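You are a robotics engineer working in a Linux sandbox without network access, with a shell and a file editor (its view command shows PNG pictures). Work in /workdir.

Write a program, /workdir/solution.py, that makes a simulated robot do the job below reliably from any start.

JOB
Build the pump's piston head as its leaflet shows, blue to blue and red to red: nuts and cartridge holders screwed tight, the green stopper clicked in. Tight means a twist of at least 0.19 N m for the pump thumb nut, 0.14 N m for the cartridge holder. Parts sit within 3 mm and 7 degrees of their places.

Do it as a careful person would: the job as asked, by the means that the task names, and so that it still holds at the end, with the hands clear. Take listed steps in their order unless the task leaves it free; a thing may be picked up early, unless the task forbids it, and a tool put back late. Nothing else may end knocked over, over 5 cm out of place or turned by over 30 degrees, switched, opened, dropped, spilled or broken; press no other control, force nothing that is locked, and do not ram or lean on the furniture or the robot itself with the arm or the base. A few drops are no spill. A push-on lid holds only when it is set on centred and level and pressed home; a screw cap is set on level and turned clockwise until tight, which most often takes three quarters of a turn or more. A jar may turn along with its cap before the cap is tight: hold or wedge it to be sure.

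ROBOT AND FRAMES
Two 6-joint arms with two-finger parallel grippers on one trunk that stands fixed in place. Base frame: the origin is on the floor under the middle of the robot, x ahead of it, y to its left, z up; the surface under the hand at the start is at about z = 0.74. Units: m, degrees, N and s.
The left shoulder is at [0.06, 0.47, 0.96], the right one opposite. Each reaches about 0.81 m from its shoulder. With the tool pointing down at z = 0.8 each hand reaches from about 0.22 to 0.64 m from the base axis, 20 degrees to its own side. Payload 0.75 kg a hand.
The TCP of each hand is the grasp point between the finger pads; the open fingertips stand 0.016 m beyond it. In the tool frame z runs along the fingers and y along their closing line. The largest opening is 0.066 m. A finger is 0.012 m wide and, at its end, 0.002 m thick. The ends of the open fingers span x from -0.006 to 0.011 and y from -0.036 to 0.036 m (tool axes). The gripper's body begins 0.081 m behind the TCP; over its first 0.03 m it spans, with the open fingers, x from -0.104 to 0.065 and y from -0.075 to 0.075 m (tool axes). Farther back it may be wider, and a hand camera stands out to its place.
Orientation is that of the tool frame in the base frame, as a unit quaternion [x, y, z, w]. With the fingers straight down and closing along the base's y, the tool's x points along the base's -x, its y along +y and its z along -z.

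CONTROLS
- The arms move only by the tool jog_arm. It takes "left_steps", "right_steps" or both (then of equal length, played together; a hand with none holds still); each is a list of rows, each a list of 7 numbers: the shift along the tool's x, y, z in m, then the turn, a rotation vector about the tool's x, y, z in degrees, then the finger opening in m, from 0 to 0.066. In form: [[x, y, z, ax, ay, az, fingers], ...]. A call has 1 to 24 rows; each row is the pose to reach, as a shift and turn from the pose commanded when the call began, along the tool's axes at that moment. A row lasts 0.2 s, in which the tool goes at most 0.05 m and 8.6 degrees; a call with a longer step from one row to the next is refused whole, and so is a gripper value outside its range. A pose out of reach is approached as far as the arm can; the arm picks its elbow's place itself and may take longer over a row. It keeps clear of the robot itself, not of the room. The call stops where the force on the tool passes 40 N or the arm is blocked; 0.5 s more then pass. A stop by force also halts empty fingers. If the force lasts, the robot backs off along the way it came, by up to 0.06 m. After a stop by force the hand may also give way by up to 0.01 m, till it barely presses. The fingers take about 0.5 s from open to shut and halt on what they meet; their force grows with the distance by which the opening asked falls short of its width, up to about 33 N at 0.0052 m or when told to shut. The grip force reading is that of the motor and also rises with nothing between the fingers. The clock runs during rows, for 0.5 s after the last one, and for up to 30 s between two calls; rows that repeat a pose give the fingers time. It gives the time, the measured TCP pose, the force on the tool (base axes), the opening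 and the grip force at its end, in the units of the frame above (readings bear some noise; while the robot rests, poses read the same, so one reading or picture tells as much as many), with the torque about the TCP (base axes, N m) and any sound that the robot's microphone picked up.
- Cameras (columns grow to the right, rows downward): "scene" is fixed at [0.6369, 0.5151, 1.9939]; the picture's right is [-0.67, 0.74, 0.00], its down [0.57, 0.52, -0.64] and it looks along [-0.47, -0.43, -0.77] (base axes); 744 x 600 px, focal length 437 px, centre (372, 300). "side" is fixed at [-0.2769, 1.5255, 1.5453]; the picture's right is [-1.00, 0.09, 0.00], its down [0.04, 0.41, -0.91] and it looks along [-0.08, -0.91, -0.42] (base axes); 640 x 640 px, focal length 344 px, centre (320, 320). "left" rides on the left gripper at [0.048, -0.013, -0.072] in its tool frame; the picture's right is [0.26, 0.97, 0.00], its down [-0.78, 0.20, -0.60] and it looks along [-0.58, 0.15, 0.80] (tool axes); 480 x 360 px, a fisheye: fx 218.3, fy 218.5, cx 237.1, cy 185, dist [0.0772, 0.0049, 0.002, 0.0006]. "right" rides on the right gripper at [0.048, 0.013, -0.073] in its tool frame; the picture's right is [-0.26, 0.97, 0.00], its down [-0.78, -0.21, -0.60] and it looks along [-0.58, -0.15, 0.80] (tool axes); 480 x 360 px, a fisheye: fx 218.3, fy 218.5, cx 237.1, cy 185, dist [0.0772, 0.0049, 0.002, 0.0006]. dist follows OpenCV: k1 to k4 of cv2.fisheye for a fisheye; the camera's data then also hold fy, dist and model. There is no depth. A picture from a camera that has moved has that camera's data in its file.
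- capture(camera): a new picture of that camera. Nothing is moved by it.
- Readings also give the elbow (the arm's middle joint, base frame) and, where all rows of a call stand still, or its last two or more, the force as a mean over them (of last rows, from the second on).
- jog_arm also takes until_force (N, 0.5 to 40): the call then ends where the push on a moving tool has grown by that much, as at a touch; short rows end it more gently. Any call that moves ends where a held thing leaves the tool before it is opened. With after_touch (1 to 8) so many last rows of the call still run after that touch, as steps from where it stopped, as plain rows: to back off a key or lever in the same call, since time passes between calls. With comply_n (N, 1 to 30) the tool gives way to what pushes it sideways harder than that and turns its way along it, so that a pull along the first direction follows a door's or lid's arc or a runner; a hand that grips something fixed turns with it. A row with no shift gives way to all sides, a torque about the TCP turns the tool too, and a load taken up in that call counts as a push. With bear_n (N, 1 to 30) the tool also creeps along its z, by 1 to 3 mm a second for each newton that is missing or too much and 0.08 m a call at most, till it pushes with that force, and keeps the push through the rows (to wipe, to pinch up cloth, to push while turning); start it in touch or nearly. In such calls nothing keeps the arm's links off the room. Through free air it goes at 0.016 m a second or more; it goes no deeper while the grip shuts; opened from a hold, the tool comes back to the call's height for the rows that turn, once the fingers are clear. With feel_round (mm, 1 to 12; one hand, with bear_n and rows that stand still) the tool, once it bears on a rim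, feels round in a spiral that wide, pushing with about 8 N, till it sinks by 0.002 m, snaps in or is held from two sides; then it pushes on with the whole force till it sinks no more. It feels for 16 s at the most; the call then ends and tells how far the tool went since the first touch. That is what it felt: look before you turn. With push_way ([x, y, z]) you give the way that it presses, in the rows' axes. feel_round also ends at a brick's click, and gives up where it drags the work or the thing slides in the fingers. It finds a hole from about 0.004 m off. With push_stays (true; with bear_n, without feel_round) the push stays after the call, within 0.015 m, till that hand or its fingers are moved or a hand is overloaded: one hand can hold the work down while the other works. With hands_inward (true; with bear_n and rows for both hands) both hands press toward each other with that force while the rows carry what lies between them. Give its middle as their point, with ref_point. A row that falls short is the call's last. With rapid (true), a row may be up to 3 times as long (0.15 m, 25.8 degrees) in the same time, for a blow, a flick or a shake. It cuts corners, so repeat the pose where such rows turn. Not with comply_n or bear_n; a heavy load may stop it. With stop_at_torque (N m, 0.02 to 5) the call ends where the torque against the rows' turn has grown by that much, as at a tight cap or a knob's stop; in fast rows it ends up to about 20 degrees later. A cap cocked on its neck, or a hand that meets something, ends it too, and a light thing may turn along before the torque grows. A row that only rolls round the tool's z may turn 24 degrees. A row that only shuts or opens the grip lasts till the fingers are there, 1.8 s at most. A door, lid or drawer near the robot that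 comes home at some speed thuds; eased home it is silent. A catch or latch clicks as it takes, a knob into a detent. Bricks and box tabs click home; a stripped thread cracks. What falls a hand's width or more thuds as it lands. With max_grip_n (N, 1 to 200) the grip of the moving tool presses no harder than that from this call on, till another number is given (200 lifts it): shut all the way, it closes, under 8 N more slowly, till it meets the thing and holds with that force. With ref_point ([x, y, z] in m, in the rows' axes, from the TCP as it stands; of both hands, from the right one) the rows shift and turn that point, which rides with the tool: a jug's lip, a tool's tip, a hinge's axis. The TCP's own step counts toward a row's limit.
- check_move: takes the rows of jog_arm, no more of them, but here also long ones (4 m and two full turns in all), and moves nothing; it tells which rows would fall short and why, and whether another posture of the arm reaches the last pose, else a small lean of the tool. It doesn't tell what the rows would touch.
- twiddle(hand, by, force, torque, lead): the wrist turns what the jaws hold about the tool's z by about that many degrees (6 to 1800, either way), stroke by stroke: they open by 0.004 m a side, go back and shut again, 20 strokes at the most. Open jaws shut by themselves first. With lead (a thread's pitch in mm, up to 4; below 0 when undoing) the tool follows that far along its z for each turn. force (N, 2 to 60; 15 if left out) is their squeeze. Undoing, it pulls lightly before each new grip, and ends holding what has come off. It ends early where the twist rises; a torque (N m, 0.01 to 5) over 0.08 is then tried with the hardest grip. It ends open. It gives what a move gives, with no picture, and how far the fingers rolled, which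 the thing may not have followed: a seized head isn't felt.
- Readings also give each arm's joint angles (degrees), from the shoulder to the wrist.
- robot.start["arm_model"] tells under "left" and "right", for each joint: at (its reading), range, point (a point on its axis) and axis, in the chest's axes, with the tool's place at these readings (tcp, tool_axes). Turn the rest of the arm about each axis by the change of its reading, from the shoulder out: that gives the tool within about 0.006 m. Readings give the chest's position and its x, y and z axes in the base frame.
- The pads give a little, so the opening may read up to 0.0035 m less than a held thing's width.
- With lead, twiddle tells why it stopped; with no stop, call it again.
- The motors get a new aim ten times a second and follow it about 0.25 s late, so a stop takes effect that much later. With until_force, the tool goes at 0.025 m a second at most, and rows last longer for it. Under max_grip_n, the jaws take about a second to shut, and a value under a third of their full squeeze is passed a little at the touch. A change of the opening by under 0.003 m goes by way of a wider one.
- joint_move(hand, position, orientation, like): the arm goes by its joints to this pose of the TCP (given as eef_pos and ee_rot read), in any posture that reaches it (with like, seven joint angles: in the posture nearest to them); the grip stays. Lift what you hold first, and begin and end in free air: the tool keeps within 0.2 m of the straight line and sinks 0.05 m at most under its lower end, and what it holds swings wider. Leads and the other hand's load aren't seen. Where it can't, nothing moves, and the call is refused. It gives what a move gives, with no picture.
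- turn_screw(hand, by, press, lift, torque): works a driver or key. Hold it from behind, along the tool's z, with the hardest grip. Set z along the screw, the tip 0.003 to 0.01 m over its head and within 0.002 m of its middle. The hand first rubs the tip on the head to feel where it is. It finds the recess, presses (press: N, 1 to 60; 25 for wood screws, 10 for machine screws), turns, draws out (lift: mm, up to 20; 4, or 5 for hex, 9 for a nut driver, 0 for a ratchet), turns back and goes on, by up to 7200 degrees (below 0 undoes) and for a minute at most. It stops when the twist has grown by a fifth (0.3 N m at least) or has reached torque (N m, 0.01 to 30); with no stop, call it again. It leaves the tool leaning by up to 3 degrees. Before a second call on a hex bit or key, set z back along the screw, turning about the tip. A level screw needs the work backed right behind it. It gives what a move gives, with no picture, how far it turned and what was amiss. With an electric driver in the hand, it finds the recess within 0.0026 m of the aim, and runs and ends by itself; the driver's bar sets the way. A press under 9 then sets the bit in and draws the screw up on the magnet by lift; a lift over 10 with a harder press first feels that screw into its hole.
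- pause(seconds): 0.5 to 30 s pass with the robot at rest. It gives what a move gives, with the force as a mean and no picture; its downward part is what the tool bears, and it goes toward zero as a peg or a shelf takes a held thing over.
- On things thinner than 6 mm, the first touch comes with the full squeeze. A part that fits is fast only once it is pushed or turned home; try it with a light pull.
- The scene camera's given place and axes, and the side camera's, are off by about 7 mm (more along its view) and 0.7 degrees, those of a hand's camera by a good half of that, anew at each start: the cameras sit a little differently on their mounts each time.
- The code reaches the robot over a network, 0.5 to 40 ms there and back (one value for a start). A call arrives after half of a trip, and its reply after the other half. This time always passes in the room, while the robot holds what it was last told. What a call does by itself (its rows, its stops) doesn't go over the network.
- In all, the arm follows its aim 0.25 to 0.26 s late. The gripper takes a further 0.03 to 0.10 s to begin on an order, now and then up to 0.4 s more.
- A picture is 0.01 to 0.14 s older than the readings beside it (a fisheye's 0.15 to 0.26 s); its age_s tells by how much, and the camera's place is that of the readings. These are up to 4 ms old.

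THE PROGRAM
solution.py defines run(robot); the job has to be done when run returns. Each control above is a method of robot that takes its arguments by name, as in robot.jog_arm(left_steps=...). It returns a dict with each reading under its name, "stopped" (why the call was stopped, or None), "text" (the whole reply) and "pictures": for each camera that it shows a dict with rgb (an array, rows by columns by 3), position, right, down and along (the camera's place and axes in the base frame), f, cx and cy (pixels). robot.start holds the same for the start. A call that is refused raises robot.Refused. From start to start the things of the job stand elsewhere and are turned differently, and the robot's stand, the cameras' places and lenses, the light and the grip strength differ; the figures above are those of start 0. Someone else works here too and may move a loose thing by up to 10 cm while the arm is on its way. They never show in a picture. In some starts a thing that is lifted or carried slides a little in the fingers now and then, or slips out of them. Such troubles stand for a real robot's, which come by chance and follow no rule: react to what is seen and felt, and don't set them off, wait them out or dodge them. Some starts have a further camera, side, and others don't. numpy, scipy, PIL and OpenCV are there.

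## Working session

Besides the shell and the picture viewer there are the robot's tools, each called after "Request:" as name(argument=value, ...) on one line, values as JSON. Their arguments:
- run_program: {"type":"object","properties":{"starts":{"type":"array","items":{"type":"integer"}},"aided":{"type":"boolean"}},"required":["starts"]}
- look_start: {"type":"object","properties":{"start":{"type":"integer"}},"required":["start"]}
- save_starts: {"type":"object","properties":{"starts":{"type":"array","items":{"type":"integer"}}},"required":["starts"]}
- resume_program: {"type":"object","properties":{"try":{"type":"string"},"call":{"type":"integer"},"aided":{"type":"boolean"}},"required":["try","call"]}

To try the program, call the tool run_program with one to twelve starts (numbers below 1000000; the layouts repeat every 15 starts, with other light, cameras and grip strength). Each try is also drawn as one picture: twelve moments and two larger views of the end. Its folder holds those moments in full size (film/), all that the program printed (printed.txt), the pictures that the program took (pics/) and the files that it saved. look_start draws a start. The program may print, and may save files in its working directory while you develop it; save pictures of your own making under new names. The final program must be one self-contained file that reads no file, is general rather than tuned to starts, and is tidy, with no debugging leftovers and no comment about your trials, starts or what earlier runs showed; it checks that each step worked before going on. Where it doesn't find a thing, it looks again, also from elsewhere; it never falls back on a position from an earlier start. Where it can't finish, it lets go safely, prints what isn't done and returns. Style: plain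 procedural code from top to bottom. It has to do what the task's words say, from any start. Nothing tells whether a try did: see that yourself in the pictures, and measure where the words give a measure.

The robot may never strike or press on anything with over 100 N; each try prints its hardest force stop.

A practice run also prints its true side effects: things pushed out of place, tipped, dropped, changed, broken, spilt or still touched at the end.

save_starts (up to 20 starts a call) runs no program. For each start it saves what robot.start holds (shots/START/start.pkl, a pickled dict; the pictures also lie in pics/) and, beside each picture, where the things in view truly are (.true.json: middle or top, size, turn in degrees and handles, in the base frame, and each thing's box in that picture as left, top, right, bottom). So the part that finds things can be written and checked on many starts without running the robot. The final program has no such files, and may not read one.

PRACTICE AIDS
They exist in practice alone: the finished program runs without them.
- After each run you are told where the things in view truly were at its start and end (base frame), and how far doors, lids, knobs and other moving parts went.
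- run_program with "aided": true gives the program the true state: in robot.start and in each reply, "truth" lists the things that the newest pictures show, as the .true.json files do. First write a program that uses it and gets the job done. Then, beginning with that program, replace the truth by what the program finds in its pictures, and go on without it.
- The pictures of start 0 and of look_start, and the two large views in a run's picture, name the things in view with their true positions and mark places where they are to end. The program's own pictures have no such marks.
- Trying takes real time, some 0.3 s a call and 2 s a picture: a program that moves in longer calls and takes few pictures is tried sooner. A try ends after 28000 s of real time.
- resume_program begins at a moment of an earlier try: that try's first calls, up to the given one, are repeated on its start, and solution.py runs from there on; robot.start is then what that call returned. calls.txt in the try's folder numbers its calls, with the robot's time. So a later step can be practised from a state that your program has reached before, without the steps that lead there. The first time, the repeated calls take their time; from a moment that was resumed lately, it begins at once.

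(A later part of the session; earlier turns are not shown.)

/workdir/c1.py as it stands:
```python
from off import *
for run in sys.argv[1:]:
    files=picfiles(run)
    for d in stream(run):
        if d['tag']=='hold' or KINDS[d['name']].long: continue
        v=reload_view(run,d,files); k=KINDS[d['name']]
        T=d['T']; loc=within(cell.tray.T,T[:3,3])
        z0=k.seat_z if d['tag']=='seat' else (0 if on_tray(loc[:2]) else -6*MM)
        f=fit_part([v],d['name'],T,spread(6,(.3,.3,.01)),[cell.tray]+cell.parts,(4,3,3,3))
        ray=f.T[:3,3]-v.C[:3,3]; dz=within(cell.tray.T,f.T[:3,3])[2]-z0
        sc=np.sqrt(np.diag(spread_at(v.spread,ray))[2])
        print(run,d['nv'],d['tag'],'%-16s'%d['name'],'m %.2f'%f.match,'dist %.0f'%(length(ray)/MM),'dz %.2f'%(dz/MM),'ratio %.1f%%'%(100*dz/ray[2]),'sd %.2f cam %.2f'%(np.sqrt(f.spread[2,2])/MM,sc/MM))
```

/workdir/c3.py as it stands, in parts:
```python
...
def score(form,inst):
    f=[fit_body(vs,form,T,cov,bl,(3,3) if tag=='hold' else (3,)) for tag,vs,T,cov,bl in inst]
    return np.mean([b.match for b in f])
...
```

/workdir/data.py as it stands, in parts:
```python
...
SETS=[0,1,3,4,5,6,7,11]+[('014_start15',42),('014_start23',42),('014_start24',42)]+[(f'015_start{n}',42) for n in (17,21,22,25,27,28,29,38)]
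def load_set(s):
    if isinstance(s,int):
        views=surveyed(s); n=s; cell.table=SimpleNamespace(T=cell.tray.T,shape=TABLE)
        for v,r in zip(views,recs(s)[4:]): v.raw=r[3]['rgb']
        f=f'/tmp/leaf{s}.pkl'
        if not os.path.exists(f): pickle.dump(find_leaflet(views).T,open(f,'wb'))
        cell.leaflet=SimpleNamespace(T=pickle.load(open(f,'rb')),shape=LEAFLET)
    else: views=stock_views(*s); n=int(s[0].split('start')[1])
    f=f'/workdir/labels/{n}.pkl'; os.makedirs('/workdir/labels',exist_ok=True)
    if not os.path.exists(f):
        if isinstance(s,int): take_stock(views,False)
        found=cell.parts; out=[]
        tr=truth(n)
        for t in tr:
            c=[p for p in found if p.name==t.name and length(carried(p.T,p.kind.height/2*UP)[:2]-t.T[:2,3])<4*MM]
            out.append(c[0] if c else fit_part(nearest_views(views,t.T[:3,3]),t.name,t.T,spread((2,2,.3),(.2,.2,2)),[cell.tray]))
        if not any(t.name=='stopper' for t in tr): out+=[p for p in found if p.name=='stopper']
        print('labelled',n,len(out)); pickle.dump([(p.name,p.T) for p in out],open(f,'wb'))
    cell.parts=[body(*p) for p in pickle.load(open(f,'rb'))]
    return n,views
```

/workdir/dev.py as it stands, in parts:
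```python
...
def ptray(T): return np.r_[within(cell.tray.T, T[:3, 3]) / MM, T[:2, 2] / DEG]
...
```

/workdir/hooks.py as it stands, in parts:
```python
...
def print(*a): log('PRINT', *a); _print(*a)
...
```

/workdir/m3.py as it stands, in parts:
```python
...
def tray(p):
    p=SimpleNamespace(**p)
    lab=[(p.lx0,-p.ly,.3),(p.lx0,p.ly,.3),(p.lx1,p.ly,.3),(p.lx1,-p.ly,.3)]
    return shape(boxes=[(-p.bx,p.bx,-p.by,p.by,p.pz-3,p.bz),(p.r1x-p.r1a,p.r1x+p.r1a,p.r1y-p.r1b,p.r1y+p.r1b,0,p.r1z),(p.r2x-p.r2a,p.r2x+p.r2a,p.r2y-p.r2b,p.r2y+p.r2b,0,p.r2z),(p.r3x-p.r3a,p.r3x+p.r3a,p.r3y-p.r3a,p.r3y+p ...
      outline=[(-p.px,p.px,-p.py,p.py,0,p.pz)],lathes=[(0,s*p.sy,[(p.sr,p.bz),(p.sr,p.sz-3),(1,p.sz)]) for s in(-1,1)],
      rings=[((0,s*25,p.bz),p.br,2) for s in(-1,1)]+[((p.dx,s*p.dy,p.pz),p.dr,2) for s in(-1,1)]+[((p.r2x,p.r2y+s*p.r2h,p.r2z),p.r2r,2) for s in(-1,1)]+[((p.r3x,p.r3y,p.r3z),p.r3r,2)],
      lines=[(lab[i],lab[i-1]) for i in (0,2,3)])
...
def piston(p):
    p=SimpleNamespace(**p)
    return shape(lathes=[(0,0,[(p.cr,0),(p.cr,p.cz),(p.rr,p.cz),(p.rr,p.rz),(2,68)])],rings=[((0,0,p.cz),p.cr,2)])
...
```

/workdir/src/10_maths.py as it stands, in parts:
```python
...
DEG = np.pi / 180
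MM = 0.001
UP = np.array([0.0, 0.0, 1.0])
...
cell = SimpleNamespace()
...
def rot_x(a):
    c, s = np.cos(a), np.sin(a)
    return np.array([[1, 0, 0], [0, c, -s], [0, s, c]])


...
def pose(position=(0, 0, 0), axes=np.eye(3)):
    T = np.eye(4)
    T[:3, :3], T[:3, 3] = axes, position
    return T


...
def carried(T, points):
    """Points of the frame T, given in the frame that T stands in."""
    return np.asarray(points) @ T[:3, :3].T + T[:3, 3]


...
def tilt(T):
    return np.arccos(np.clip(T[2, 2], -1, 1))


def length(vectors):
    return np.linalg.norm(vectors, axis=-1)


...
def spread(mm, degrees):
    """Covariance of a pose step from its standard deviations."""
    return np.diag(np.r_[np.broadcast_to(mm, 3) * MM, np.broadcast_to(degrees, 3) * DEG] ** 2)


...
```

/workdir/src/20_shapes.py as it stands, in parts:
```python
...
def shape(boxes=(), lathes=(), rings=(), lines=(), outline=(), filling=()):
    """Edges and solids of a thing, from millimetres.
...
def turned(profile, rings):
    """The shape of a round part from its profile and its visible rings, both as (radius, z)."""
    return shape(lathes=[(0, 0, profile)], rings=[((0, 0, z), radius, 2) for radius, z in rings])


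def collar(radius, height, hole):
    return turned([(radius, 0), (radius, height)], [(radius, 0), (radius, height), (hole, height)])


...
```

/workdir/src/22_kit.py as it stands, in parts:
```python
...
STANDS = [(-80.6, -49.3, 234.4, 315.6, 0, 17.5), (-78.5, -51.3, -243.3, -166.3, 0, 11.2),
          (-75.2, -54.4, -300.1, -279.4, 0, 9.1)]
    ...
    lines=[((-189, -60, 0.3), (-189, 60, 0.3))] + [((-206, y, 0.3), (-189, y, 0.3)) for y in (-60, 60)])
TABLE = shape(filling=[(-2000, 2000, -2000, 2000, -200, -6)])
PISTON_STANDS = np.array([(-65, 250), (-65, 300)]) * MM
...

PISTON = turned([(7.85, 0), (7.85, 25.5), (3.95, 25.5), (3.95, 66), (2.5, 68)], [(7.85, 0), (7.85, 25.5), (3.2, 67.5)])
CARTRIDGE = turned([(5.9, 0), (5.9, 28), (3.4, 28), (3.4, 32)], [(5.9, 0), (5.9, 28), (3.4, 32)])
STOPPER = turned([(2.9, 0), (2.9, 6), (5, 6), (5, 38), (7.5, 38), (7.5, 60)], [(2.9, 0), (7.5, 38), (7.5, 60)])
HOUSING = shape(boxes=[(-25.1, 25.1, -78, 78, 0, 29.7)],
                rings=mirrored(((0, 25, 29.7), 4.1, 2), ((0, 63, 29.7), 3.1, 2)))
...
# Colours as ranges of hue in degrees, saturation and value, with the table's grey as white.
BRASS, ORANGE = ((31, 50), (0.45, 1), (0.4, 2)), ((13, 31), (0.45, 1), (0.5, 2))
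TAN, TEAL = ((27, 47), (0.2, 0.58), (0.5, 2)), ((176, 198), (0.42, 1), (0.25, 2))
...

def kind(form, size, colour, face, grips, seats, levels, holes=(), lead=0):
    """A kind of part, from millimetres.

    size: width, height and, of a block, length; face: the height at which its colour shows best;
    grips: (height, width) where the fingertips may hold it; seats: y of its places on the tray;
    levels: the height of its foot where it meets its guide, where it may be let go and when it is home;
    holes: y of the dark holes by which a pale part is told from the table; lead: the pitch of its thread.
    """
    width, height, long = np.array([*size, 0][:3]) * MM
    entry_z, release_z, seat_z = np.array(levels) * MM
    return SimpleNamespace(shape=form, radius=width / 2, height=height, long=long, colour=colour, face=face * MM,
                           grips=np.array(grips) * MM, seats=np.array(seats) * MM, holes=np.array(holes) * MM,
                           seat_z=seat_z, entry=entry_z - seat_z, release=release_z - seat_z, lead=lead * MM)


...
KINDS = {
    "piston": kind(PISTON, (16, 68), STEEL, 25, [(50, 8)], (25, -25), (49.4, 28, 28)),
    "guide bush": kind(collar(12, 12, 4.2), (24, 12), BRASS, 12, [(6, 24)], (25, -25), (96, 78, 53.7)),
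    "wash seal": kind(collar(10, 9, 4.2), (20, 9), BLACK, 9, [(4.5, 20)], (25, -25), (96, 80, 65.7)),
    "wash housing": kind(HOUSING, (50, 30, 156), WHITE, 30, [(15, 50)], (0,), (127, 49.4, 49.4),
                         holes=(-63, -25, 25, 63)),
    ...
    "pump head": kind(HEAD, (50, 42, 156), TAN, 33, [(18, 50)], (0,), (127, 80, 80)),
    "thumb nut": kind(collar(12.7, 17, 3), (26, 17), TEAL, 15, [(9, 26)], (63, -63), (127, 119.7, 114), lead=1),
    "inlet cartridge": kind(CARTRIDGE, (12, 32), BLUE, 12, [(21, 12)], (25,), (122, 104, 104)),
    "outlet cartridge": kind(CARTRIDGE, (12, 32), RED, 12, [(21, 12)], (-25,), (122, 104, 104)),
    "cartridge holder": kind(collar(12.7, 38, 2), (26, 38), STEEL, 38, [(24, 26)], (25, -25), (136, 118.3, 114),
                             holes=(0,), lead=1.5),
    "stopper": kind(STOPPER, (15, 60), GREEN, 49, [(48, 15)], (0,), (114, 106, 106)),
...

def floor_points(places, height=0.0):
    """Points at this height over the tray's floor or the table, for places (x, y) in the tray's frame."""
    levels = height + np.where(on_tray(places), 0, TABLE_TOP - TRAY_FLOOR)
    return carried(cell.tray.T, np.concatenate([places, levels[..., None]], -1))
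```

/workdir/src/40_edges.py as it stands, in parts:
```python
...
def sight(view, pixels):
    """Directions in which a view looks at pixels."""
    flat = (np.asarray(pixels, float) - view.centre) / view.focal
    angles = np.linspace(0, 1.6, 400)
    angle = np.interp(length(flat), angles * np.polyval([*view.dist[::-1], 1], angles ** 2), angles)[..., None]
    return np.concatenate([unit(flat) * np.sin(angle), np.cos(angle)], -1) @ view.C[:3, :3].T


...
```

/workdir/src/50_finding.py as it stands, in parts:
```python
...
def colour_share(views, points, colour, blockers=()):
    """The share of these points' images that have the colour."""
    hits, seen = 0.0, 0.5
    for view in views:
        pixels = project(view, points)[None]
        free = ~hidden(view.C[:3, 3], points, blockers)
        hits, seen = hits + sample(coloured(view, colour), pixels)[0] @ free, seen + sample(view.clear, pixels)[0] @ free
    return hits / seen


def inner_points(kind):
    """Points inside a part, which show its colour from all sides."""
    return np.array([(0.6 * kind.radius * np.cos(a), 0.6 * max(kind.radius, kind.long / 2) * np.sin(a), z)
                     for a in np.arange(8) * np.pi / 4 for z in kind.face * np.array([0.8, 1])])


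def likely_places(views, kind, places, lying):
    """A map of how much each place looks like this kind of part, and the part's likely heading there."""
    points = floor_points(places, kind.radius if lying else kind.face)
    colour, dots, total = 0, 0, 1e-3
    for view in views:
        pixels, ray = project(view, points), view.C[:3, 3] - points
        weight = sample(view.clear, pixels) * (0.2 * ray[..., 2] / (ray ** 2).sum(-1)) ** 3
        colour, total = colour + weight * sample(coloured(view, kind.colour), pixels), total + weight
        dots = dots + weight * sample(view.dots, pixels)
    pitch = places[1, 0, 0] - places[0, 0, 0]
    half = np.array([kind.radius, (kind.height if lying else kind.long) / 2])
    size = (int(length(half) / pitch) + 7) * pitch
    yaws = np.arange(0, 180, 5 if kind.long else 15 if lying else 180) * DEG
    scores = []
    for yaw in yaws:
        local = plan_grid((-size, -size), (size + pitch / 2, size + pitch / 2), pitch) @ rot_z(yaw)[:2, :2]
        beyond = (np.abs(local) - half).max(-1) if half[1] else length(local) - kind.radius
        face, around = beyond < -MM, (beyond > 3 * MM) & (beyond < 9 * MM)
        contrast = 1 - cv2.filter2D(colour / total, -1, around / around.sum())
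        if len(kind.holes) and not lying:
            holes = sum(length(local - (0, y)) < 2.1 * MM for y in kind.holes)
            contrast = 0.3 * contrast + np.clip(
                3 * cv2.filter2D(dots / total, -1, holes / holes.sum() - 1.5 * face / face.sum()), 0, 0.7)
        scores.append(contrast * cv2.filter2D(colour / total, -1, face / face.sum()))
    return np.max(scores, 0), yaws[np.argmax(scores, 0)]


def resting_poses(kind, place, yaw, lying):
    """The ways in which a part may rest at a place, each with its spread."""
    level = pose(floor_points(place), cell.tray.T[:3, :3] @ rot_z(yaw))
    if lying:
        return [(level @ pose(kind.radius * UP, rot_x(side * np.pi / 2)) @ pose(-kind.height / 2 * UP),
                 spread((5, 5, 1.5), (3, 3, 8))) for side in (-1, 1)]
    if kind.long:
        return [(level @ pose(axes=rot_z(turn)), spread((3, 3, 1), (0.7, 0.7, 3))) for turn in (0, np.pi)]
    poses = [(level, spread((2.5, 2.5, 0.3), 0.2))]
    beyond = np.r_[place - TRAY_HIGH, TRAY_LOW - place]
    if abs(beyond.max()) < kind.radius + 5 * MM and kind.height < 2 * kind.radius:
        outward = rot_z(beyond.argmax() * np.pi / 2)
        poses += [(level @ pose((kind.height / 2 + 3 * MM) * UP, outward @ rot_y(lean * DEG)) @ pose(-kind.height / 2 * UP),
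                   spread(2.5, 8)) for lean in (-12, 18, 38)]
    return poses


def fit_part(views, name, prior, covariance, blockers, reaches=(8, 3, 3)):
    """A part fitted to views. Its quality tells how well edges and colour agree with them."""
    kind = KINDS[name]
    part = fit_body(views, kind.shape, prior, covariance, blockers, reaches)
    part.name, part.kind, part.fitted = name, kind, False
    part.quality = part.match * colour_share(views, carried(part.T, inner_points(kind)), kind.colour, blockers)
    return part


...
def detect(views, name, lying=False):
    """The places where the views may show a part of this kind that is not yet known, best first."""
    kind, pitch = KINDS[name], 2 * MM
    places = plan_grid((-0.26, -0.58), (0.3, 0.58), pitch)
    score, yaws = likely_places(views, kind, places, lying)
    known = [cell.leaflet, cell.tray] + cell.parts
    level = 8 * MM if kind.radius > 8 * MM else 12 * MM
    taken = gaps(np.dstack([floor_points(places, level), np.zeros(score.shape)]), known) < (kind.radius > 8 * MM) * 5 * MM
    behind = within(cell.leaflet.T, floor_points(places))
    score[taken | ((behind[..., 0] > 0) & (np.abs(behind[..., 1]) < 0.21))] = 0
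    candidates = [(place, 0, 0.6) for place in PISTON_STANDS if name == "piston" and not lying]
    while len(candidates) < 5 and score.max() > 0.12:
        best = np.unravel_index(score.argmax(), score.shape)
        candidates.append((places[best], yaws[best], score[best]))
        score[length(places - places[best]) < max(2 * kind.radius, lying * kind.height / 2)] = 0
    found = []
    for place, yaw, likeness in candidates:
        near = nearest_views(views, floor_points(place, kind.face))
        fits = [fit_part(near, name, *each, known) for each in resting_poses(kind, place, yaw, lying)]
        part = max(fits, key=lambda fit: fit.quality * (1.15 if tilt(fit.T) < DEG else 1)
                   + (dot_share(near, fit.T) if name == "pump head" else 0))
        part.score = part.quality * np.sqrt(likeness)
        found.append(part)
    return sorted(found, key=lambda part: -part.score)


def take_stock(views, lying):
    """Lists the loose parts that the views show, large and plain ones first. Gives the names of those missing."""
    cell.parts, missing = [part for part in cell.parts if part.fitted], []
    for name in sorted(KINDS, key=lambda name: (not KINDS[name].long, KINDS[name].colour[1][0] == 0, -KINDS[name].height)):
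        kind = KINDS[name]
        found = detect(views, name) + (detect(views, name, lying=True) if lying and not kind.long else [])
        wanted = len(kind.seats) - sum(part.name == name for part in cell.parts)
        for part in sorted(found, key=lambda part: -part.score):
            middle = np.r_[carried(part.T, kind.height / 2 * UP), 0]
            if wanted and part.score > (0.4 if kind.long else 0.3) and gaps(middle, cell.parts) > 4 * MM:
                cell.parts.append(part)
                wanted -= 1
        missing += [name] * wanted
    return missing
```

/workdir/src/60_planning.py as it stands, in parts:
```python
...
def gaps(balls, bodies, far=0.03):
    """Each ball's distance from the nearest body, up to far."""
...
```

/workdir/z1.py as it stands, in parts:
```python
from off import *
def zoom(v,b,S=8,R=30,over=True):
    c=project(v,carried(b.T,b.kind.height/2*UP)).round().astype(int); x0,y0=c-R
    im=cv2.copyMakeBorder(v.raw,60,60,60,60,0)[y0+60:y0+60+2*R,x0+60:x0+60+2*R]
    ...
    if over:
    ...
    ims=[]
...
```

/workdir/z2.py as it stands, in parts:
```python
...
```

```bash
cd /workdir; grep -v "first\|\[{" runs/017_start15/log.txt | cut -c1-150 | head -48; grep -A22 STROKES runs/014_start15/log.txt | cut -c1-170 | head -30
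```

```text
 542.1 STROKES left 20.00 [  20. -110.]
 543.8    glide [ 1.    0.06  0.24  0.04 -0.26 -0.14] F [ 3.4 -3.3  3.1] w 42.4
 544.8    steer [-0.83 -0.39 -0.3   0.09  0.45 -0.11] F [-8.9  8.1  0.1] w 42.4
 545.7    steer [-0.06  0.52 -1.49  0.37  0.36 -0.08] F [-7.   7.6  0.7] w 42.4
 547.0 shut nut [-145.0] az -44.8 aim -45.1 tz 0.02 axis 0.02 roll -0.02 w 24.4 24.30
 548.0 turn nut [-145.0] az -41.8 aim -42.1 tz -0.03 axis -0.03 roll -0.03 w 24.2 24.20
 548.7 turn nut [-145.0] az -39.1 aim -39.1 tz -0.08 axis -0.09 roll 0.02 w 23.9 23.80
 549.4 turn nut [-145.0] az -35.9 aim -36.1 tz -0.03 axis -0.04 roll -0.01 w 23.7 24.00
 550.1 turn nut [-144.0] az -33.6 aim -33.1 tz -0.27 axis -0.28 roll 0.16 w 23.4 24.10
 550.9 turn nut [-142.0] az -31.0 aim -30.1 tz -0.21 axis -0.23 roll 0.12 w 23.4 23.70
 551.6 turn nut [-137.0] az -25.8 aim -25.1 tz -0.23 axis -0.26 roll 0.14 w 23.4 23.90
 552.4 turn nut [-132.0] az -20.9 aim -20.1 tz -0.19 axis -0.22 roll 0.13 w 23.4 24.10
 553.1 turn nut [-127.0] az -15.4 aim -15.1 tz -0.16 axis -0.19 roll 0.01 w 23.4 23.70
 553.8 turn nut [-121.0] az -10.2 aim -10.1 tz -0.15 axis -0.19 roll -0.06 w 23.1 24.20
 554.6 turn nut [-117.0] az -5.5 aim -5.1 tz -0.11 axis -0.16 roll -0.07 w 23.4 23.90
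 555.6 turn nut [-102.0] az 9.6 aim 9.9 tz -0.08 axis -0.13 roll -0.13 w 23.1 24.30
 556.5 turn nut [-116.0] az -4.9 aim -5.1 tz 0.17 axis 0.19 roll -0.06 w 23.4 23.80
 557.5 turn nut [-121.0] az -9.9 aim -10.1 tz 0.20 axis 0.20 roll -0.17 w 23.4 23.90
 558.2 turn nut [-126.0] az -14.4 aim -15.1 tz 0.22 axis 0.23 roll -0.15 w 23.4 23.60
 558.9 turn nut [-131.0] az -19.4 aim -20.1 tz 0.22 axis 0.23 roll -0.11 w 23.4 23.70
 559.7 turn nut [-135.0] az -24.3 aim -25.1 tz 0.27 axis 0.28 roll -0.19 w 23.4 23.60
 560.4 turn nut [-140.0] az -29.3 aim -30.1 tz 0.26 axis 0.27 roll -0.16 w 23.4 24.10
 561.1 turn nut [-145.0] az -33.9 aim -35.1 tz 0.33 axis 0.34 roll -0.23 w 23.4 24.00
 562.0 turn nut [-149.0] az -38.4 aim -40.1 tz 0.30 axis 0.30 roll -0.31 w 23.4 24.20
 562.7 turn nut [-154.0] az -43.3 aim -45.1 tz 0.42 axis 0.42 roll -0.34 w 23.4 24.80
 563.5 turn nut [-158.0] az -47.8 aim -50.1 tz 0.43 axis 0.43 roll -0.41 w 23.4 23.50
 565.0 turn nut [-133.0] az -20.1 aim -20.1 tz -0.21 axis -0.23 roll 0.02 w 23.1 24.40
 566.3 turn nut [-103.0] az 9.6 aim 9.9 tz -0.09 axis -0.13 roll -0.13 w 23.4 24.70
 572.6    glide [-0.4   0.05  1.47 -0.06  0.02 -0.01] F [-17.5  12.   -2.4] w 40.3
 576.2    TEXT 446 jog_arm stopped in row 6 (left hand): the torque grew by the amount asked; the commanded pose is now the measured one
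 577.9    stroke True [ -0.12  62.9  123.81] az -44 tq [-0.03  0.32 -0.38] roll 0.28 lag [0.01 1.66 0.43 0.07 0.06 0.01] w 23.4
 577.9 stroke nut [-157.0] az -44.1 aim -44.4 tz -0.38 axis -0.38 roll 0.28 w 23.4 21.80
 579.2 open nut [-157.0] az -42.9 aim -44.4 tz 0.00 axis -0.00 roll -0.02 w 40.3 0.10
 583.5    glide [-0.49 -0.81  0.03 -0.11 -0.13  0.05] F [ 2.8 -3.3  4.7] w 40.3
 584.5    steer [ 0.09  0.76 -0.18  0.52 -0.09  0.03] F [-5.1  5.2  1.3] w 40.3
 586.9 turn nut [-138.0] az -25.6 aim -25.4 tz -0.16 axis -0.19 roll 0.00 w 23.1 24.30
 588.0 turn nut [-119.0] az -5.6 aim -5.4 tz -0.18 axis -0.24 roll -0.03 w 23.1 24.20
 594.8    glide [-0.32 -0.58  0.68 -0.08 -0.24 -0.17] F [-15.6  10.9  -2. ] w 40.3
 597.9    TEXT 459 jog_arm stopped in row 4 (left hand): the torque grew by the amount asked; the commanded pose is now the measured one
 599.9    stroke True [ -0.96  62.58 123.67] az -33 tq [-0.34 -0.17 -0.26] roll 0.18 lag [ 0.01  1.61  0.51  0.07 -0.03  0.04] w 23.1
 599.9 stroke nut [-146.0] az -32.8 aim -32.8 tz -0.26 axis -0.28 roll 0.18 w 23.1 22.20
 601.2 open nut [-146.0] az -31.7 aim -32.8 tz -0.03 axis -0.04 roll -0.01 w 40.3 0.00
 605.8    glide [-0.91 -0.47 -0.96 -0.1   0.23  0.25] F [ 2.2 -2.1  4.5] w 40.3
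 606.7    steer [-1.25  0.56 -2.69  0.55  0.47 -0.18] F [-9.8  9.7  0.1] w 40.3
 607.6    steer [-0.71  0.52 -4.89  0.63  0.55 -0.15] F [-7.9  7.4  1.1] w 40.3
 608.6    steer [ 1.69  0.18 -5.28  0.48 -0.04  0.28] F [-5.5  4.3  1.7] w 40.3
 609.5    steer [ 0.06 -0.98 -6.58  0.25  0.42  0.14] F [-1.   1.4  1. ] w 40.3
 610.5    steer [-1.25  0.64 -8.32  0.84  0.82 -0.09] F [-10.8   9.1   0. ] w 40.3
 430.7 STROKES left 20.00 [  20. -110.]
 432.0   SEATED thumb nut v54 cam 0.80/644 fits 0.26/0.22 0.64/0.62 0.65/0.63 0.65/0.63 [-0.3   0.03  6.54 -0.59 -0.17  0.  ]
 433.7    glide [ 0.87 -0.38  0.58 -0.01 -0.08 -0.15] F [ 3.4 -1.9  3.5] w 42.4
 434.6    steer [-1.94  0.35 -2.46  0.48  1.02 -0.08] F [-12.   11.6  -0.5] w 42.4
 435.5    steer [ 0.21  0.25 -1.95  0.41  0.52  0.36] F [-4.4  4.1  1.5] w 42.4
 444.3    stroke False [  1.74  63.5  129.35] az -110 tq [-0.06 -0.31  0.13] roll -0.02 lag [ 0.01  0.74  0.44  0.29 -0.13 -0.11] w 24.7
 449.8    stroke False [  1.32  63.04 128.48] az -110 tq [-0.09 -0.4   0.12] roll 0.03 lag [-0.02  0.54  0.94  0.18 -0.53 -0.04] w 24.7
 455.2    stroke False [  0.98  62.41 128.06] az -110 tq [-0.2  -0.36  0.09] roll 0.05 lag [-0.22  0.63  0.71  0.58 -0.43 -0.35] w 25.0
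 460.7    stroke False [  1.21  63.   127.77] az -110 tq [-0.18 -0.45  0.11] roll 0.06 lag [-0.09  0.73  0.52  0.39 -0.21 -0.28] w 25.0
 466.6    stroke False [  1.54  63.38 127.28] az -110 tq [-0.11 -0.4   0.1 ] roll 0.05 lag [-0.05  0.66  0.69  0.41 -0.34  0.01] w 25.0
 472.0    stroke False [  1.25  62.73 127.14] az -110 tq [-0.08 -0.4   0.1 ] roll 0.04 lag [-0.11  0.78  0.41  0.39 -0.17  0.08] w 24.7
 478.0    stroke False [  0.95  61.99 126.77] az -110 tq [-0.08 -0.49  0.09] roll 0.08 lag [-0.17  0.75  0.49  0.32 -0.31  0.17] w 23.4
 483.9    stroke False [  1.17  62.53 126.87] az -110 tq [-0.13 -0.28  0.09] roll 0.02 lag [-0.21  0.53  0.79  0.6  -0.49 -0.36] w 23.4
 490.2    stroke False [  1.22  63.07 126.18] az -110 tq [-0.09 -0.35  0.12] roll 0.01 lag [-0.06  0.64  0.67  0.31 -0.3  -0.19] w 23.4
 496.2    stroke False [  1.12  62.95 125.44] az -110 tq [-0.01 -0.3   0.13] roll -0.03 lag [-0.1   0.86  0.29  0.39 -0.02 -0.11] w 23.4
 502.6    stroke False [  1.04  62.79 124.98] az -110 tq [ 0.07 -0.27  0.11] roll -0.02 lag [-0.12  0.73  0.57  0.41 -0.26 -0.32] w 23.4
 508.4    stroke False [  1.23  62.65 125.06] az -110 tq [ 0.   -0.24  0.1 ] roll -0.02 lag [-0.13  0.82  0.31  0.41 -0.11 -0.33] w 23.4
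 514.8    stroke False [  1.45  62.93 124.44] az -110 tq [-0.07 -0.35  0.11] roll 0.02 lag [-0.09  0.83  0.33  0.41 -0.13 -0.26] w 23.4
 521.2    stroke False [  1.28  63.09 123.97] az -110 tq [ 0.04 -0.22  0.11] roll -0.04 lag [-0.13  0.59  0.82  0.51 -0.45 -0.38] w 23.4
 526.6    stroke False [  1.01  62.17 124.18] az -110 tq [-0.14 -0.27  0.1 ] roll 0.01 lag [-0.15  0.8   0.33  0.34 -0.15 -0.4 ] w 23.9
 532.5    stroke False [  1.43  62.91 123.44] az -110 tq [-0.13 -0.32  0.12] roll 0.01 lag [-0.07  1.01 -0.02  0.33  0.17 -0.02] w 24.2
 535.6    TEXT 410 jog_arm stopped in row 5 (left hand): the torque grew by the amount asked; the commanded pose is now the measured one
 538.0    stroke True [ -0.56  62.71 124.39] az -42 tq [-0.22 -0.07 -0.1 ] roll 0.06 lag [0.01 1.69 0.41 0.07 0.09 0.  ] w 24.4
--
 567.7 STROKES right 20.00 [110. -20.]
 569.0   SEATED thumb nut v60 cam 0.79/564 fits 0.28/0.24 0.72/0.70 0.73/0.70 0.72/0.70 [-0.16 -0.34  5.34 -0.51  0.49  0.  ]
 570.6    glide [-1.32  0.89 -0.   -0.02  0.43  0.13] F [2.4 1.2 3.3] w 41.6
 571.5    steer [ 1.98  0.43  1.79 -0.11 -0.1  -0.21] F [0.4 0.  3.5] w 41.6
 572.5    steer [-0.16  0.85 -0.11 -0.16  0.44  0.16] F [-3.5 -1.8  1.2] w 41.6
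 573.4    steer [-0.07  0.44 -0.42 -0.18  0.5  -0.19] F [-2.7 -1.2  1.2] w 41.6
```

```bash
cd /workdir; cp -r src /tmp/src_old; python3 - <<'E'
import re
def sub(f,a,b):
    s=open(f).read(); assert s.count(a)==1,(f,a,s.count(a)); open(f,'w').write(s.replace(a,b))
sub('src/20_shapes.py','''def collar(radius, height, hole):
    return turned([(radius, 0), (radius, height)], [(radius, 0), (radius, height), (hole, height)])
''','''def collar(radius, height, chamfer=0.8):
    """A ring with chamfered edges that slides on a piston."""
    wall = [(radius, chamfer), (radius, height - chamfer)]
    return turned(wall, wall + [(radius - chamfer, height), (4.3, height - 0.3)])
''')
f='src/22_kit.py'
sub(f,'''PISTON = turned([(7.85, 0), (7.85, 25.5), (3.95, 25.5), (3.95, 66), (2.5, 68)], [(7.85, 0), (7.85, 25.5), (3.2, 67.5)])
CARTRIDGE = turned([(5.9, 0), (5.9, 28), (3.4, 28), (3.4, 32)], [(5.9, 0), (5.9, 28), (3.4, 32)])
STOPPER = turned([(2.9, 0), (2.9, 6), (5, 6), (5, 38), (7.5, 38), (7.5, 60)], [(2.9, 0), (7.5, 38), (7.5, 60)])
''','''PISTON = turned([(7.9, 0), (7.9, 25.5), (4, 25.5), (4, 66), (2.5, 68)], [(7.9, 0), (7.9, 25.5), (3.2, 67.5)])
NUT = turned([(8, 0), (8, 4.5), (12.7, 4.5), (12.7, 16.7)], [(12.7, 4.5), (12.7, 16.7), (3, 16.7)])
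CARTRIDGE = turned([(5.9, 0), (5.9, 27.3), (3, 27.3), (3, 31.4)], [(5.9, 0.5), (5.9, 27.3), (3, 31.4)])
HOLDER = turned([(12.6, 0), (12.6, 37.4)], [(12.5, 0.3), (12.6, 37.4), (1.7, 37.4)])
STOPPER = turned([(3.1, 0), (3.1, 7.5), (4.8, 7.5), (4.8, 38.2), (7.3, 38.2), (7.3, 59.2)],
                 [(3.1, 0.5), (7.3, 38.2), (7.3, 59.2)])
''')
sub(f,'collar(12, 12, 4.2)','collar(12, 12)')
s=open(f).read().replace('collar(10, 9, 4.2)','collar(10, 9)'); open(f,'w').write(s)
sub(f,'collar(12.7, 17, 3)','NUT'); sub(f,'collar(12.7, 38, 2)','HOLDER')
sub(f,'(127, 119.7, 114), lead=1)','(127, 119.7, 114), lead=1, tight=0.19)')
sub(f,'holes=(0,), lead=1.5)','holes=(0,), lead=1.5, tight=0.14)')
sub(f,'holes=(), lead=0):','holes=(), lead=0, tight=0):')
sub(f,'''is told from the table; lead: the pitch of its thread.
''','''is told from the table;
    lead: the pitch of its thread; tight: the twist in N m at which that is tight.
''')
sub(f,'''seat_z=seat_z, entry=entry_z - seat_z, release=release_z - seat_z, lead=lead * MM)''','''seat_z=seat_z, entry=entry_z - seat_z, release=release_z - seat_z,
                           lead=lead * MM, tight=tight)''')
sub(f,'''TABLE = shape(''','''LABEL = shape(filling=[(-210, -185, -65, 65, 0, 20)])
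TABLE = shape(''')
E
cat c2.py; python3 c1.py 014_start15 014_start24 014_start23 | awk '{k=$3" "$4" "$5; if($5=="m")k=$3" "$4; for(i=1;i<=NF;i++) if($i=="ratio"){x=$(i+1)+0}; n[k]++; s[k]+=x; q[k]+=x*x} END{for(k in n) print k,n[k],s[k]/n[k],sqrt(q[k]/n[k]-(s[k]/n[k])^2)}' | sort
```

```text
from data import *
D={}
for s in SETS:
    n,views=load_set(s)
    for p in cell.parts:
        pts=carried(p.T,inner_points(p.kind))
        for v in nearest_views(views,pts.mean(0)):
            px=project(v,pts)[None]; ok=(sample(v.clear,px)[0]>.99)&~hidden(v.C[:3,3],pts,[cell.tray]+without(cell.parts,p))
            if ok.sum()>6: D.setdefault(p.name,[]).append(np.c_[sample(v.image,px)[0][ok],v.tint[tuple(px[0][ok].round().astype(int).T[::-1])],np.full(ok.sum(),n)])
pickle.dump(D,open('/tmp/col.pkl','wb'))
for k,d in D.items():
    a=np.vstack(d); h=a[:,3]
    if k in('outlet cartridge','piston seal'): h=(h+180)%360-180
    P=[1,5,25,50,75,95,99]
    print('%-17s'%k,'H',np.percentile(h,P).round().astype(int),'S',np.percentile(a[:,4],P),'V',np.percentile(a[:,5],P))
seat guide bush 6 -0.133333 0.339935
seat inlet cartridge 1 -0.6 0
seat piston 6 -0.0333333 0.584998
seat piston seal 2 0.15 0.05
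seat thumb nut 6 -3.4 2.59165
seat wash seal 2 -1.05 0.75
see guide bush 6 0.183333 1.51263
see inlet cartridge 1 0 0
see piston 6 -0.1 0.832666
see piston seal 2 0.55 0.15
see thumb nut 2 0.05 0.25
see wash seal 16 0.3 1.62942
```

```bash
cd /workdir; python3 - <<'E'
def sub(f,a,b):
    s=open(f).read(); assert s.count(a)==1,(f,a,s.count(a)); open(f,'w').write(s.replace(a,b))
f='src/22_kit.py'
s=open(f).read(); a=s.index('BRASS, ORANGE'); b=s.index('\n\ndef kind')
s=s[:a]+'''BRASS, ORANGE = ((31, 62), (0.33, 1), (0.4, 2)), ((13, 31), (0.38, 1), (0.5, 2))
TAN, TEAL = ((27, 52), (0.18, 0.55), (0.5, 2)), ((176, 198), (0.36, 1), (0.25, 2))
BLUE, RED = ((208, 240), (0.33, 1), (0.2, 2)), ((-14, 13), (0.3, 1), (0.2, 2))
GREEN, BLACK = ((110, 140), (0.36, 1), (0.2, 2)), ((175, 480), (0, 0.3), (0, 0.65))
WHITE, STEEL = ((0, 360), (0, 0.18), (1.02, 3)), ((0, 360), (0, 0.18), (0.52, 3))
'''+s[b:]
s=s.replace('BLUE, 12,','BLUE, 22,').replace('RED, 12,','RED, 22,')
open(f,'w').write(s)
sub('src/50_finding.py','''    part.quality = part.match * colour_share(views, carried(part.T, inner_points(kind)), kind.colour, blockers)
''','''    part.colouring = colour_share(views, carried(part.T, inner_points(kind)), kind.colour, blockers)
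    part.quality = part.match * (0.6 + 0.4 * part.colouring)
''')
sub('src/50_finding.py','part.score = part.quality * np.sqrt(likeness)','part.score = part.match * np.sqrt(part.colouring * likeness)')
E
cat > d1.py <<'E'
from data import *
import multiprocessing as mp
cv2.setNumThreads(1)
def job(s):
    n,views=load_set(s); true=cell.parts; out=[]; done=[]
    for name in sorted(KINDS, key=lambda name: (not KINDS[name].long, KINDS[name].colour[1][0] == 0, -KINDS[name].height)):
        cell.parts=[p for p in true if p.name in done]
        if len(sys.argv)<2 or any(a in name for a in sys.argv[1:]):
          for p in detect(views,name):
            d=min([length((p.T-t.T)[:2,3]) for t in true if t.name==name],default=1)
            out.append((name,n,d/MM,p.score,p.match,p.colouring,ptray(p.T)[:2].round()))
        done.append(name)
    return out,[(t.name,n) for t in true]
with mp.Pool(2) as P: R=P.map(job,SETS)
A=[x for r in R for x in r[0]]; N=[x for r in R for x in r[1]]
for name in KINDS:
    t=sorted([a for a in A if a[0]==name and a[2]<5],key=lambda a:a[3]); f=sorted([a for a in A if a[0]==name and a[2]>=5],key=lambda a:-a[3])
    if not t: continue
    F=lambda a:'%d:%.2f(%.2f,%.2f)'%(a[1],*a[3:6])
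    print('%-16s'%name,len(t),'/',sum(x[0]==name for x in N),'T',*map(F,t[:3]),' F',*[F(a)+' d%.0f'%a[2]+str(a[6]) for a in f[:2]])
E
time python3 d1.py
```

```text
piston           38 / 38 T 4:0.48(0.64,0.97) 22:0.49(0.64,0.98) 4:0.50(0.65,0.98)  F 11:0.29(0.42,0.98) d13[-60. 313.] 0:0.28(0.36,0.97) d500[-180. -236.]
guide bush       38 / 38 T 29:0.48(0.74,0.60) 11:0.58(0.77,0.64) 17:0.59(0.71,0.82)  F 4:0.06(0.30,0.17) d364[  26. -299.] 38:0.06(0.24,0.24) d187[  49. -299.]
wash seal        38 / 38 T 22:0.45(0.67,0.67) 17:0.45(0.64,0.73) 29:0.48(0.62,0.86)  F 6:0.39(0.58,0.79) d182[118. 244.] 6:0.30(0.60,0.47) d180[120. 206.]
wash housing     19 / 19 T 29:0.63(0.81,0.81) 1:0.69(0.71,0.99) 3:0.69(0.77,0.98)  F 4:0.34(0.61,0.66) d50[ 65. 140.] 28:0.33(0.57,0.64) d49[ 35. 176.]
piston seal      38 / 38 T 17:0.59(0.64,0.99) 25:0.61(0.70,0.88) 29:0.62(0.76,0.81)  F 11:0.00(0.95,0.00) d355[ 108. -187.]
pump head        19 / 19 T 38:0.70(0.81,0.93) 17:0.70(0.80,0.96) 11:0.71(0.83,0.93)  F 24:0.34(0.55,0.73) d50[  35. -274.] 0:0.34(0.56,0.70) d50[  35. -274.]
thumb nut        38 / 38 T 4:0.62(0.65,0.99) 1:0.69(0.71,0.98) 21:0.69(0.72,0.99)  F
inlet cartridge  26 / 19 T 3:0.25(0.54,0.72) 4:0.26(0.64,0.78) 25:0.28(0.58,0.87)  F 6:0.18(0.41,0.64) d5[-248.   59.] 15:0.17(0.41,0.66) d5[-160. -282.]
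outlet cartridge 24 / 19 T 6:0.14(0.43,0.76) 23:0.30(0.71,0.82) 25:0.31(0.42,0.98)  F 0:0.16(0.39,0.72) d11[-178. -305.] 17:0.13(0.31,0.63) d8[ -86. -319.]
cartridge holder 38 / 38 T 3:0.44(0.52,0.99) 21:0.47(0.72,0.79) 29:0.51(0.57,0.99)  F 15:0.20(0.28,0.77) d709[210. 580.] 15:0.19(0.24,0.94) d696[185. 578.]
stopper          17 / 18 T 29:0.45(0.47,0.97) 17:0.51(0.58,0.99) 25:0.58(0.63,0.99)  F 5:0.14(0.32,0.45) d14[  72. -256.] 38:0.13(0.32,0.38) d51[ -72. -213.]
real	2m42.732s
user	5m1.317s
sys	0m9.162s
```

```bash
cd /workdir; grep -n "cartridge" runs/014_start15/log.txt | cut -c1-160 | tail -8; ls runs/014_start15/*cartridge*; python3 z1.py 38 4 014_start15:$(ls runs/014_start15/*cartridge*.jpg | sed 's/.*\/v0*\([0-9]*\)_.*/\1/' | head -4 | paste -sd,); cp v/a.png v/b.png; python3 z2.py 015_start25 42 20 "inlet cartridge" "outlet cartridge"; python3 - <<'E'
import cv2,numpy as np
a,b=cv2.imread('/workdir/v/a.png'),cv2.imread('/workdir/v/b.png'); b=cv2.resize(b,(a.shape[1],b.shape[0]*a.shape[1]//b.shape[1])); cv2.imwrite('/workdir/v/a.png',np.vstack([b,a]))
E
```

```text
412:1253.2 STOCK missing ['inlet cartridge'] stopper 0.51 [ 81 -85   0   0   0]; outlet cartridge 0.53 [-170 -313   -1    0    0]; cartridge holder 0.67 [-95 -6
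413:1253.2 PRINT Trying again, as no loose inlet cartridge is to be seen.
414:1328.4 STOCK missing ['inlet cartridge'] stopper 0.51 [ 81 -85   0   0   0]; outlet cartridge 0.59 [-170 -312   -1    0    0]; cartridge holder 0.67 [-95 -6
415:1328.4 STOCK missing ['inlet cartridge'] stopper 0.51 [ 81 -85   0   0   0]; outlet cartridge 0.59 [-170 -312   -1    0    0]; cartridge holder 0.67 [-95 -6
416:1394.3 STOCK missing ['inlet cartridge'] stopper 0.48 [ 81 -85   0   0   0]; outlet cartridge 0.51 [-170 -313   -1    0    0]; cartridge holder 0.67 [-95 -6
417:1394.3 STOCK missing ['inlet cartridge'] stopper 0.48 [ 81 -85   0   0   0]; outlet cartridge 0.51 [-170 -313   -1    0    0]; cartridge holder 0.67 [-95 -6
418:1394.3 PRINT Trying again, as no loose inlet cartridge is to be seen.
419:1394.3 PRINT Gave up, as no loose inlet cartridge is to be seen. Not done: inlet cartridge, outlet cartridge, cartridge holder, cartridge holder, stopper.
runs/014_start15/v062_see_cartridge.jpg
runs/014_start15/v063_hold_cartridge.jpg
runs/014_start15/v064_hold_cartridge.jpg
runs/014_start15/v065_seat_cartridge.jpg
```

View /workdir/v/a.png

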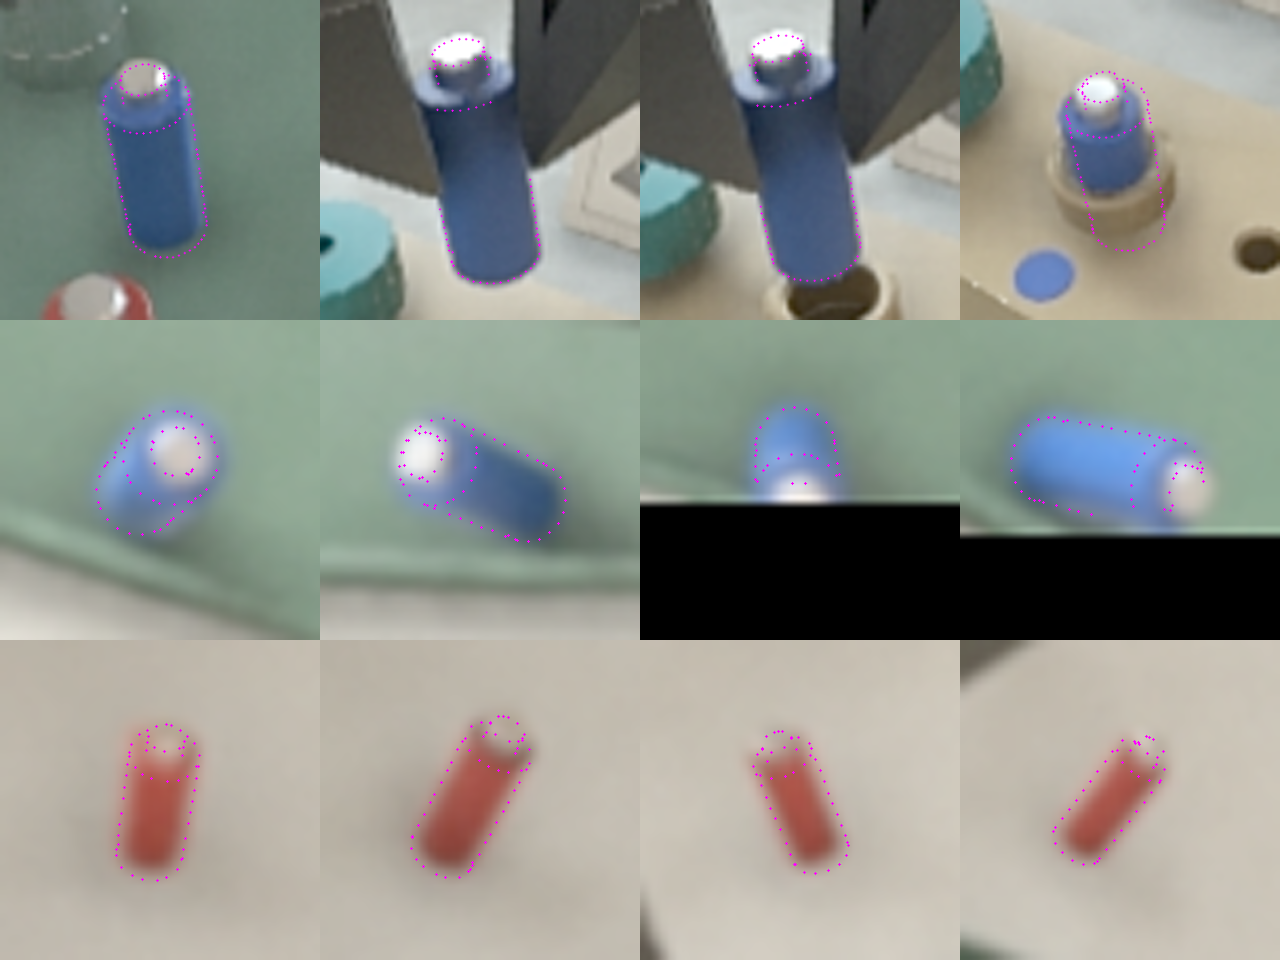

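```bash
cd /workdir; python3 - <<'E'
def sub(f,a,b):
    s=open(f).read(); assert s.count(a)==1,(f,a,s.count(a)); open(f,'w').write(s.replace(a,b))
f='src/22_kit.py'
sub(f,'BLUE, 22,','BLUE, 12,'); sub(f,'RED, 22,','RED, 12,'); sub(f,'(0, 0.3), (0, 0.65))','(0, 0.3), (0, 0.6))')
f='src/50_finding.py'
sub(f,'''    """The share of these points' images that have the colour."""
    hits, seen = 0.0, 0.5''','''    """The share of these points' images that have the colour; a half if none is in sight."""
    hits, seen = 0.05, 0.1''')
sub(f,'''    points = floor_points(places, kind.radius if lying else kind.face)
''','''    points = floor_points(places, kind.radius + stand_heights(places) if lying else kind.face)
''')
sub(f,'''        return [(level @ pose(kind.radius * UP, rot_x(side * np.pi / 2)) @ pose(-kind.height / 2 * UP),
                 spread((5, 5, 1.5), (3, 3, 8))) for side in (-1, 1)]
''','''        return [(level @ pose((rise + kind.radius) * UP, rot_x(side * np.pi / 2)) @ pose(-kind.height / 2 * UP),
                 spread((5, 5, 1.5), (3, 3, 8))) for side in (-1, 1) for rise in {0, stand_heights(place)}]
''')
sub(f,'''    known = [cell.leaflet, cell.tray] + cell.parts
    level = 8 * MM if kind.radius > 8 * MM else 12 * MM
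    taken = gaps(np.dstack([floor_points(places, level), np.zeros(score.shape)]), known) < (kind.radius > 8 * MM) * 5 * MM
''','''    known, stout = [cell.leaflet, cell.tray] + cell.parts, kind.radius > 9 * MM
    middles = floor_points(places, (8 * MM if stout else 12 * MM) + lying * stand_heights(places))
    taken = gaps(np.dstack([middles, np.full(score.shape, stout * 5 * MM)]), known) < 0
''')
s=open(f).read(); a=s.index('def take_stock')
s=s[:a]+'''def missing(name):
    """How many parts of this kind are not accounted for."""
    return len(KINDS[name].seats) - sum(part.name == name for part in cell.parts)


def take_stock(views):
    """Lists the loose parts that the views show: standing before lying ones, large and plain ones first."""
    cell.parts = [part for part in cell.parts if part.fitted]
    names = sorted(KINDS, key=lambda name: (not KINDS[name].long, KINDS[name].colour[1][0] == 0, -KINDS[name].height))
    label = SimpleNamespace(T=cell.tray.T, shape=LABEL)
    for lying, name in itertools.product((False, True), names):
        kind = KINDS[name]
        if not missing(name) or (lying and kind.long):
            continue
        for part in detect(views, name, lying):
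            others = cell.parts + [label] * (lying and kind.colour == STEEL)
            apart = gaps(np.r_[carried(part.T, kind.height / 2 * UP), 0], others) > 4 * MM
            if missing(name) and apart and part.score > (0.45 if kind.long else 0.33):
                cell.parts.append(part)
'''
open(f,'w').write(s)
s=open('src/22_kit.py').read()
s=s.replace('''def floor_points(''','''def stand_heights(places):
    """The height of the stand at or close to each place; zero where there is none."""
    return np.max([top * MM * (np.abs(places / MM - ((x0 + x1) / 2, (y0 + y1) / 2))
                               < ((x1 - x0) / 2 + 5, (y1 - y0) / 2 + 15)).all(-1) for x0, x1, y0, y1, _, top in STANDS], 0)


def floor_points(''')
open('src/22_kit.py','w').write(s)
E
sed -i 's/take_stock(views,False)/take_stock(views)/' data.py
cat > d2.py <<'E'
from data import *
import multiprocessing as mp
cv2.setNumThreads(1)
def job(s):
    n,views=load_set(s); true=cell.parts; t0=time.time(); take_stock(views); out=[]
    for p in cell.parts:
        d=min([length((p.T-t.T)[:2,3]) for t in true if t.name==p.name],default=1)
        if d>2*MM or tilt(p.T)>3*DEG or p.score<.42: out.append('%s d%.0f s%.2f %s'%(p.name,d/MM,p.score,ptray(p.T).round()))
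    return n,[k for k in KINDS if missing(k)],out,round(time.time()-t0)
S=[s for s in SETS if len(sys.argv)<2 or any(str(s if isinstance(s,int) else s[0].split('start')[1])==a for a in sys.argv[1:])]
with mp.Pool(2) as P:
    for r in P.map(job,S): print(*r)
E
time python3 d2.py
```

```text
0 [] [] 14
1 [] [] 14
3 [] [] 13
4 [] [] 14
5 [] [] 15
6 [] [] 14
7 [] ['thumb nut d2 s0.84 [-217. -230.   -3.  -30.   20.]', 'thumb nut d0 s0.83 [-217.  125.   -4.  -19.    1.]'] 12
11 [] [] 13
15 [] [] 12
23 [] ['stopper d1000 s0.53 [ -62. -262.   18.   -5.   57.]'] 15
24 [] [] 13
17 [] [] 14
21 [] [] 13
22 [] ['thumb nut d0 s0.84 [-216. -229.   -2.  -34.   19.]', 'thumb nut d0 s0.73 [-217.  125.   -4.  -18.    2.]'] 13
25 [] [] 13
27 [] [] 12
28 [] [] 13
29 [] ['thumb nut d0 s0.70 [-219.  -77.   -4.  -17.    0.]'] 12
38 [] ['stopper d1 s0.58 [ -60. -261.   13.   -7.   56.]'] 11
real	2m12.498s
user	4m11.824s
sys	0m6.850s
```

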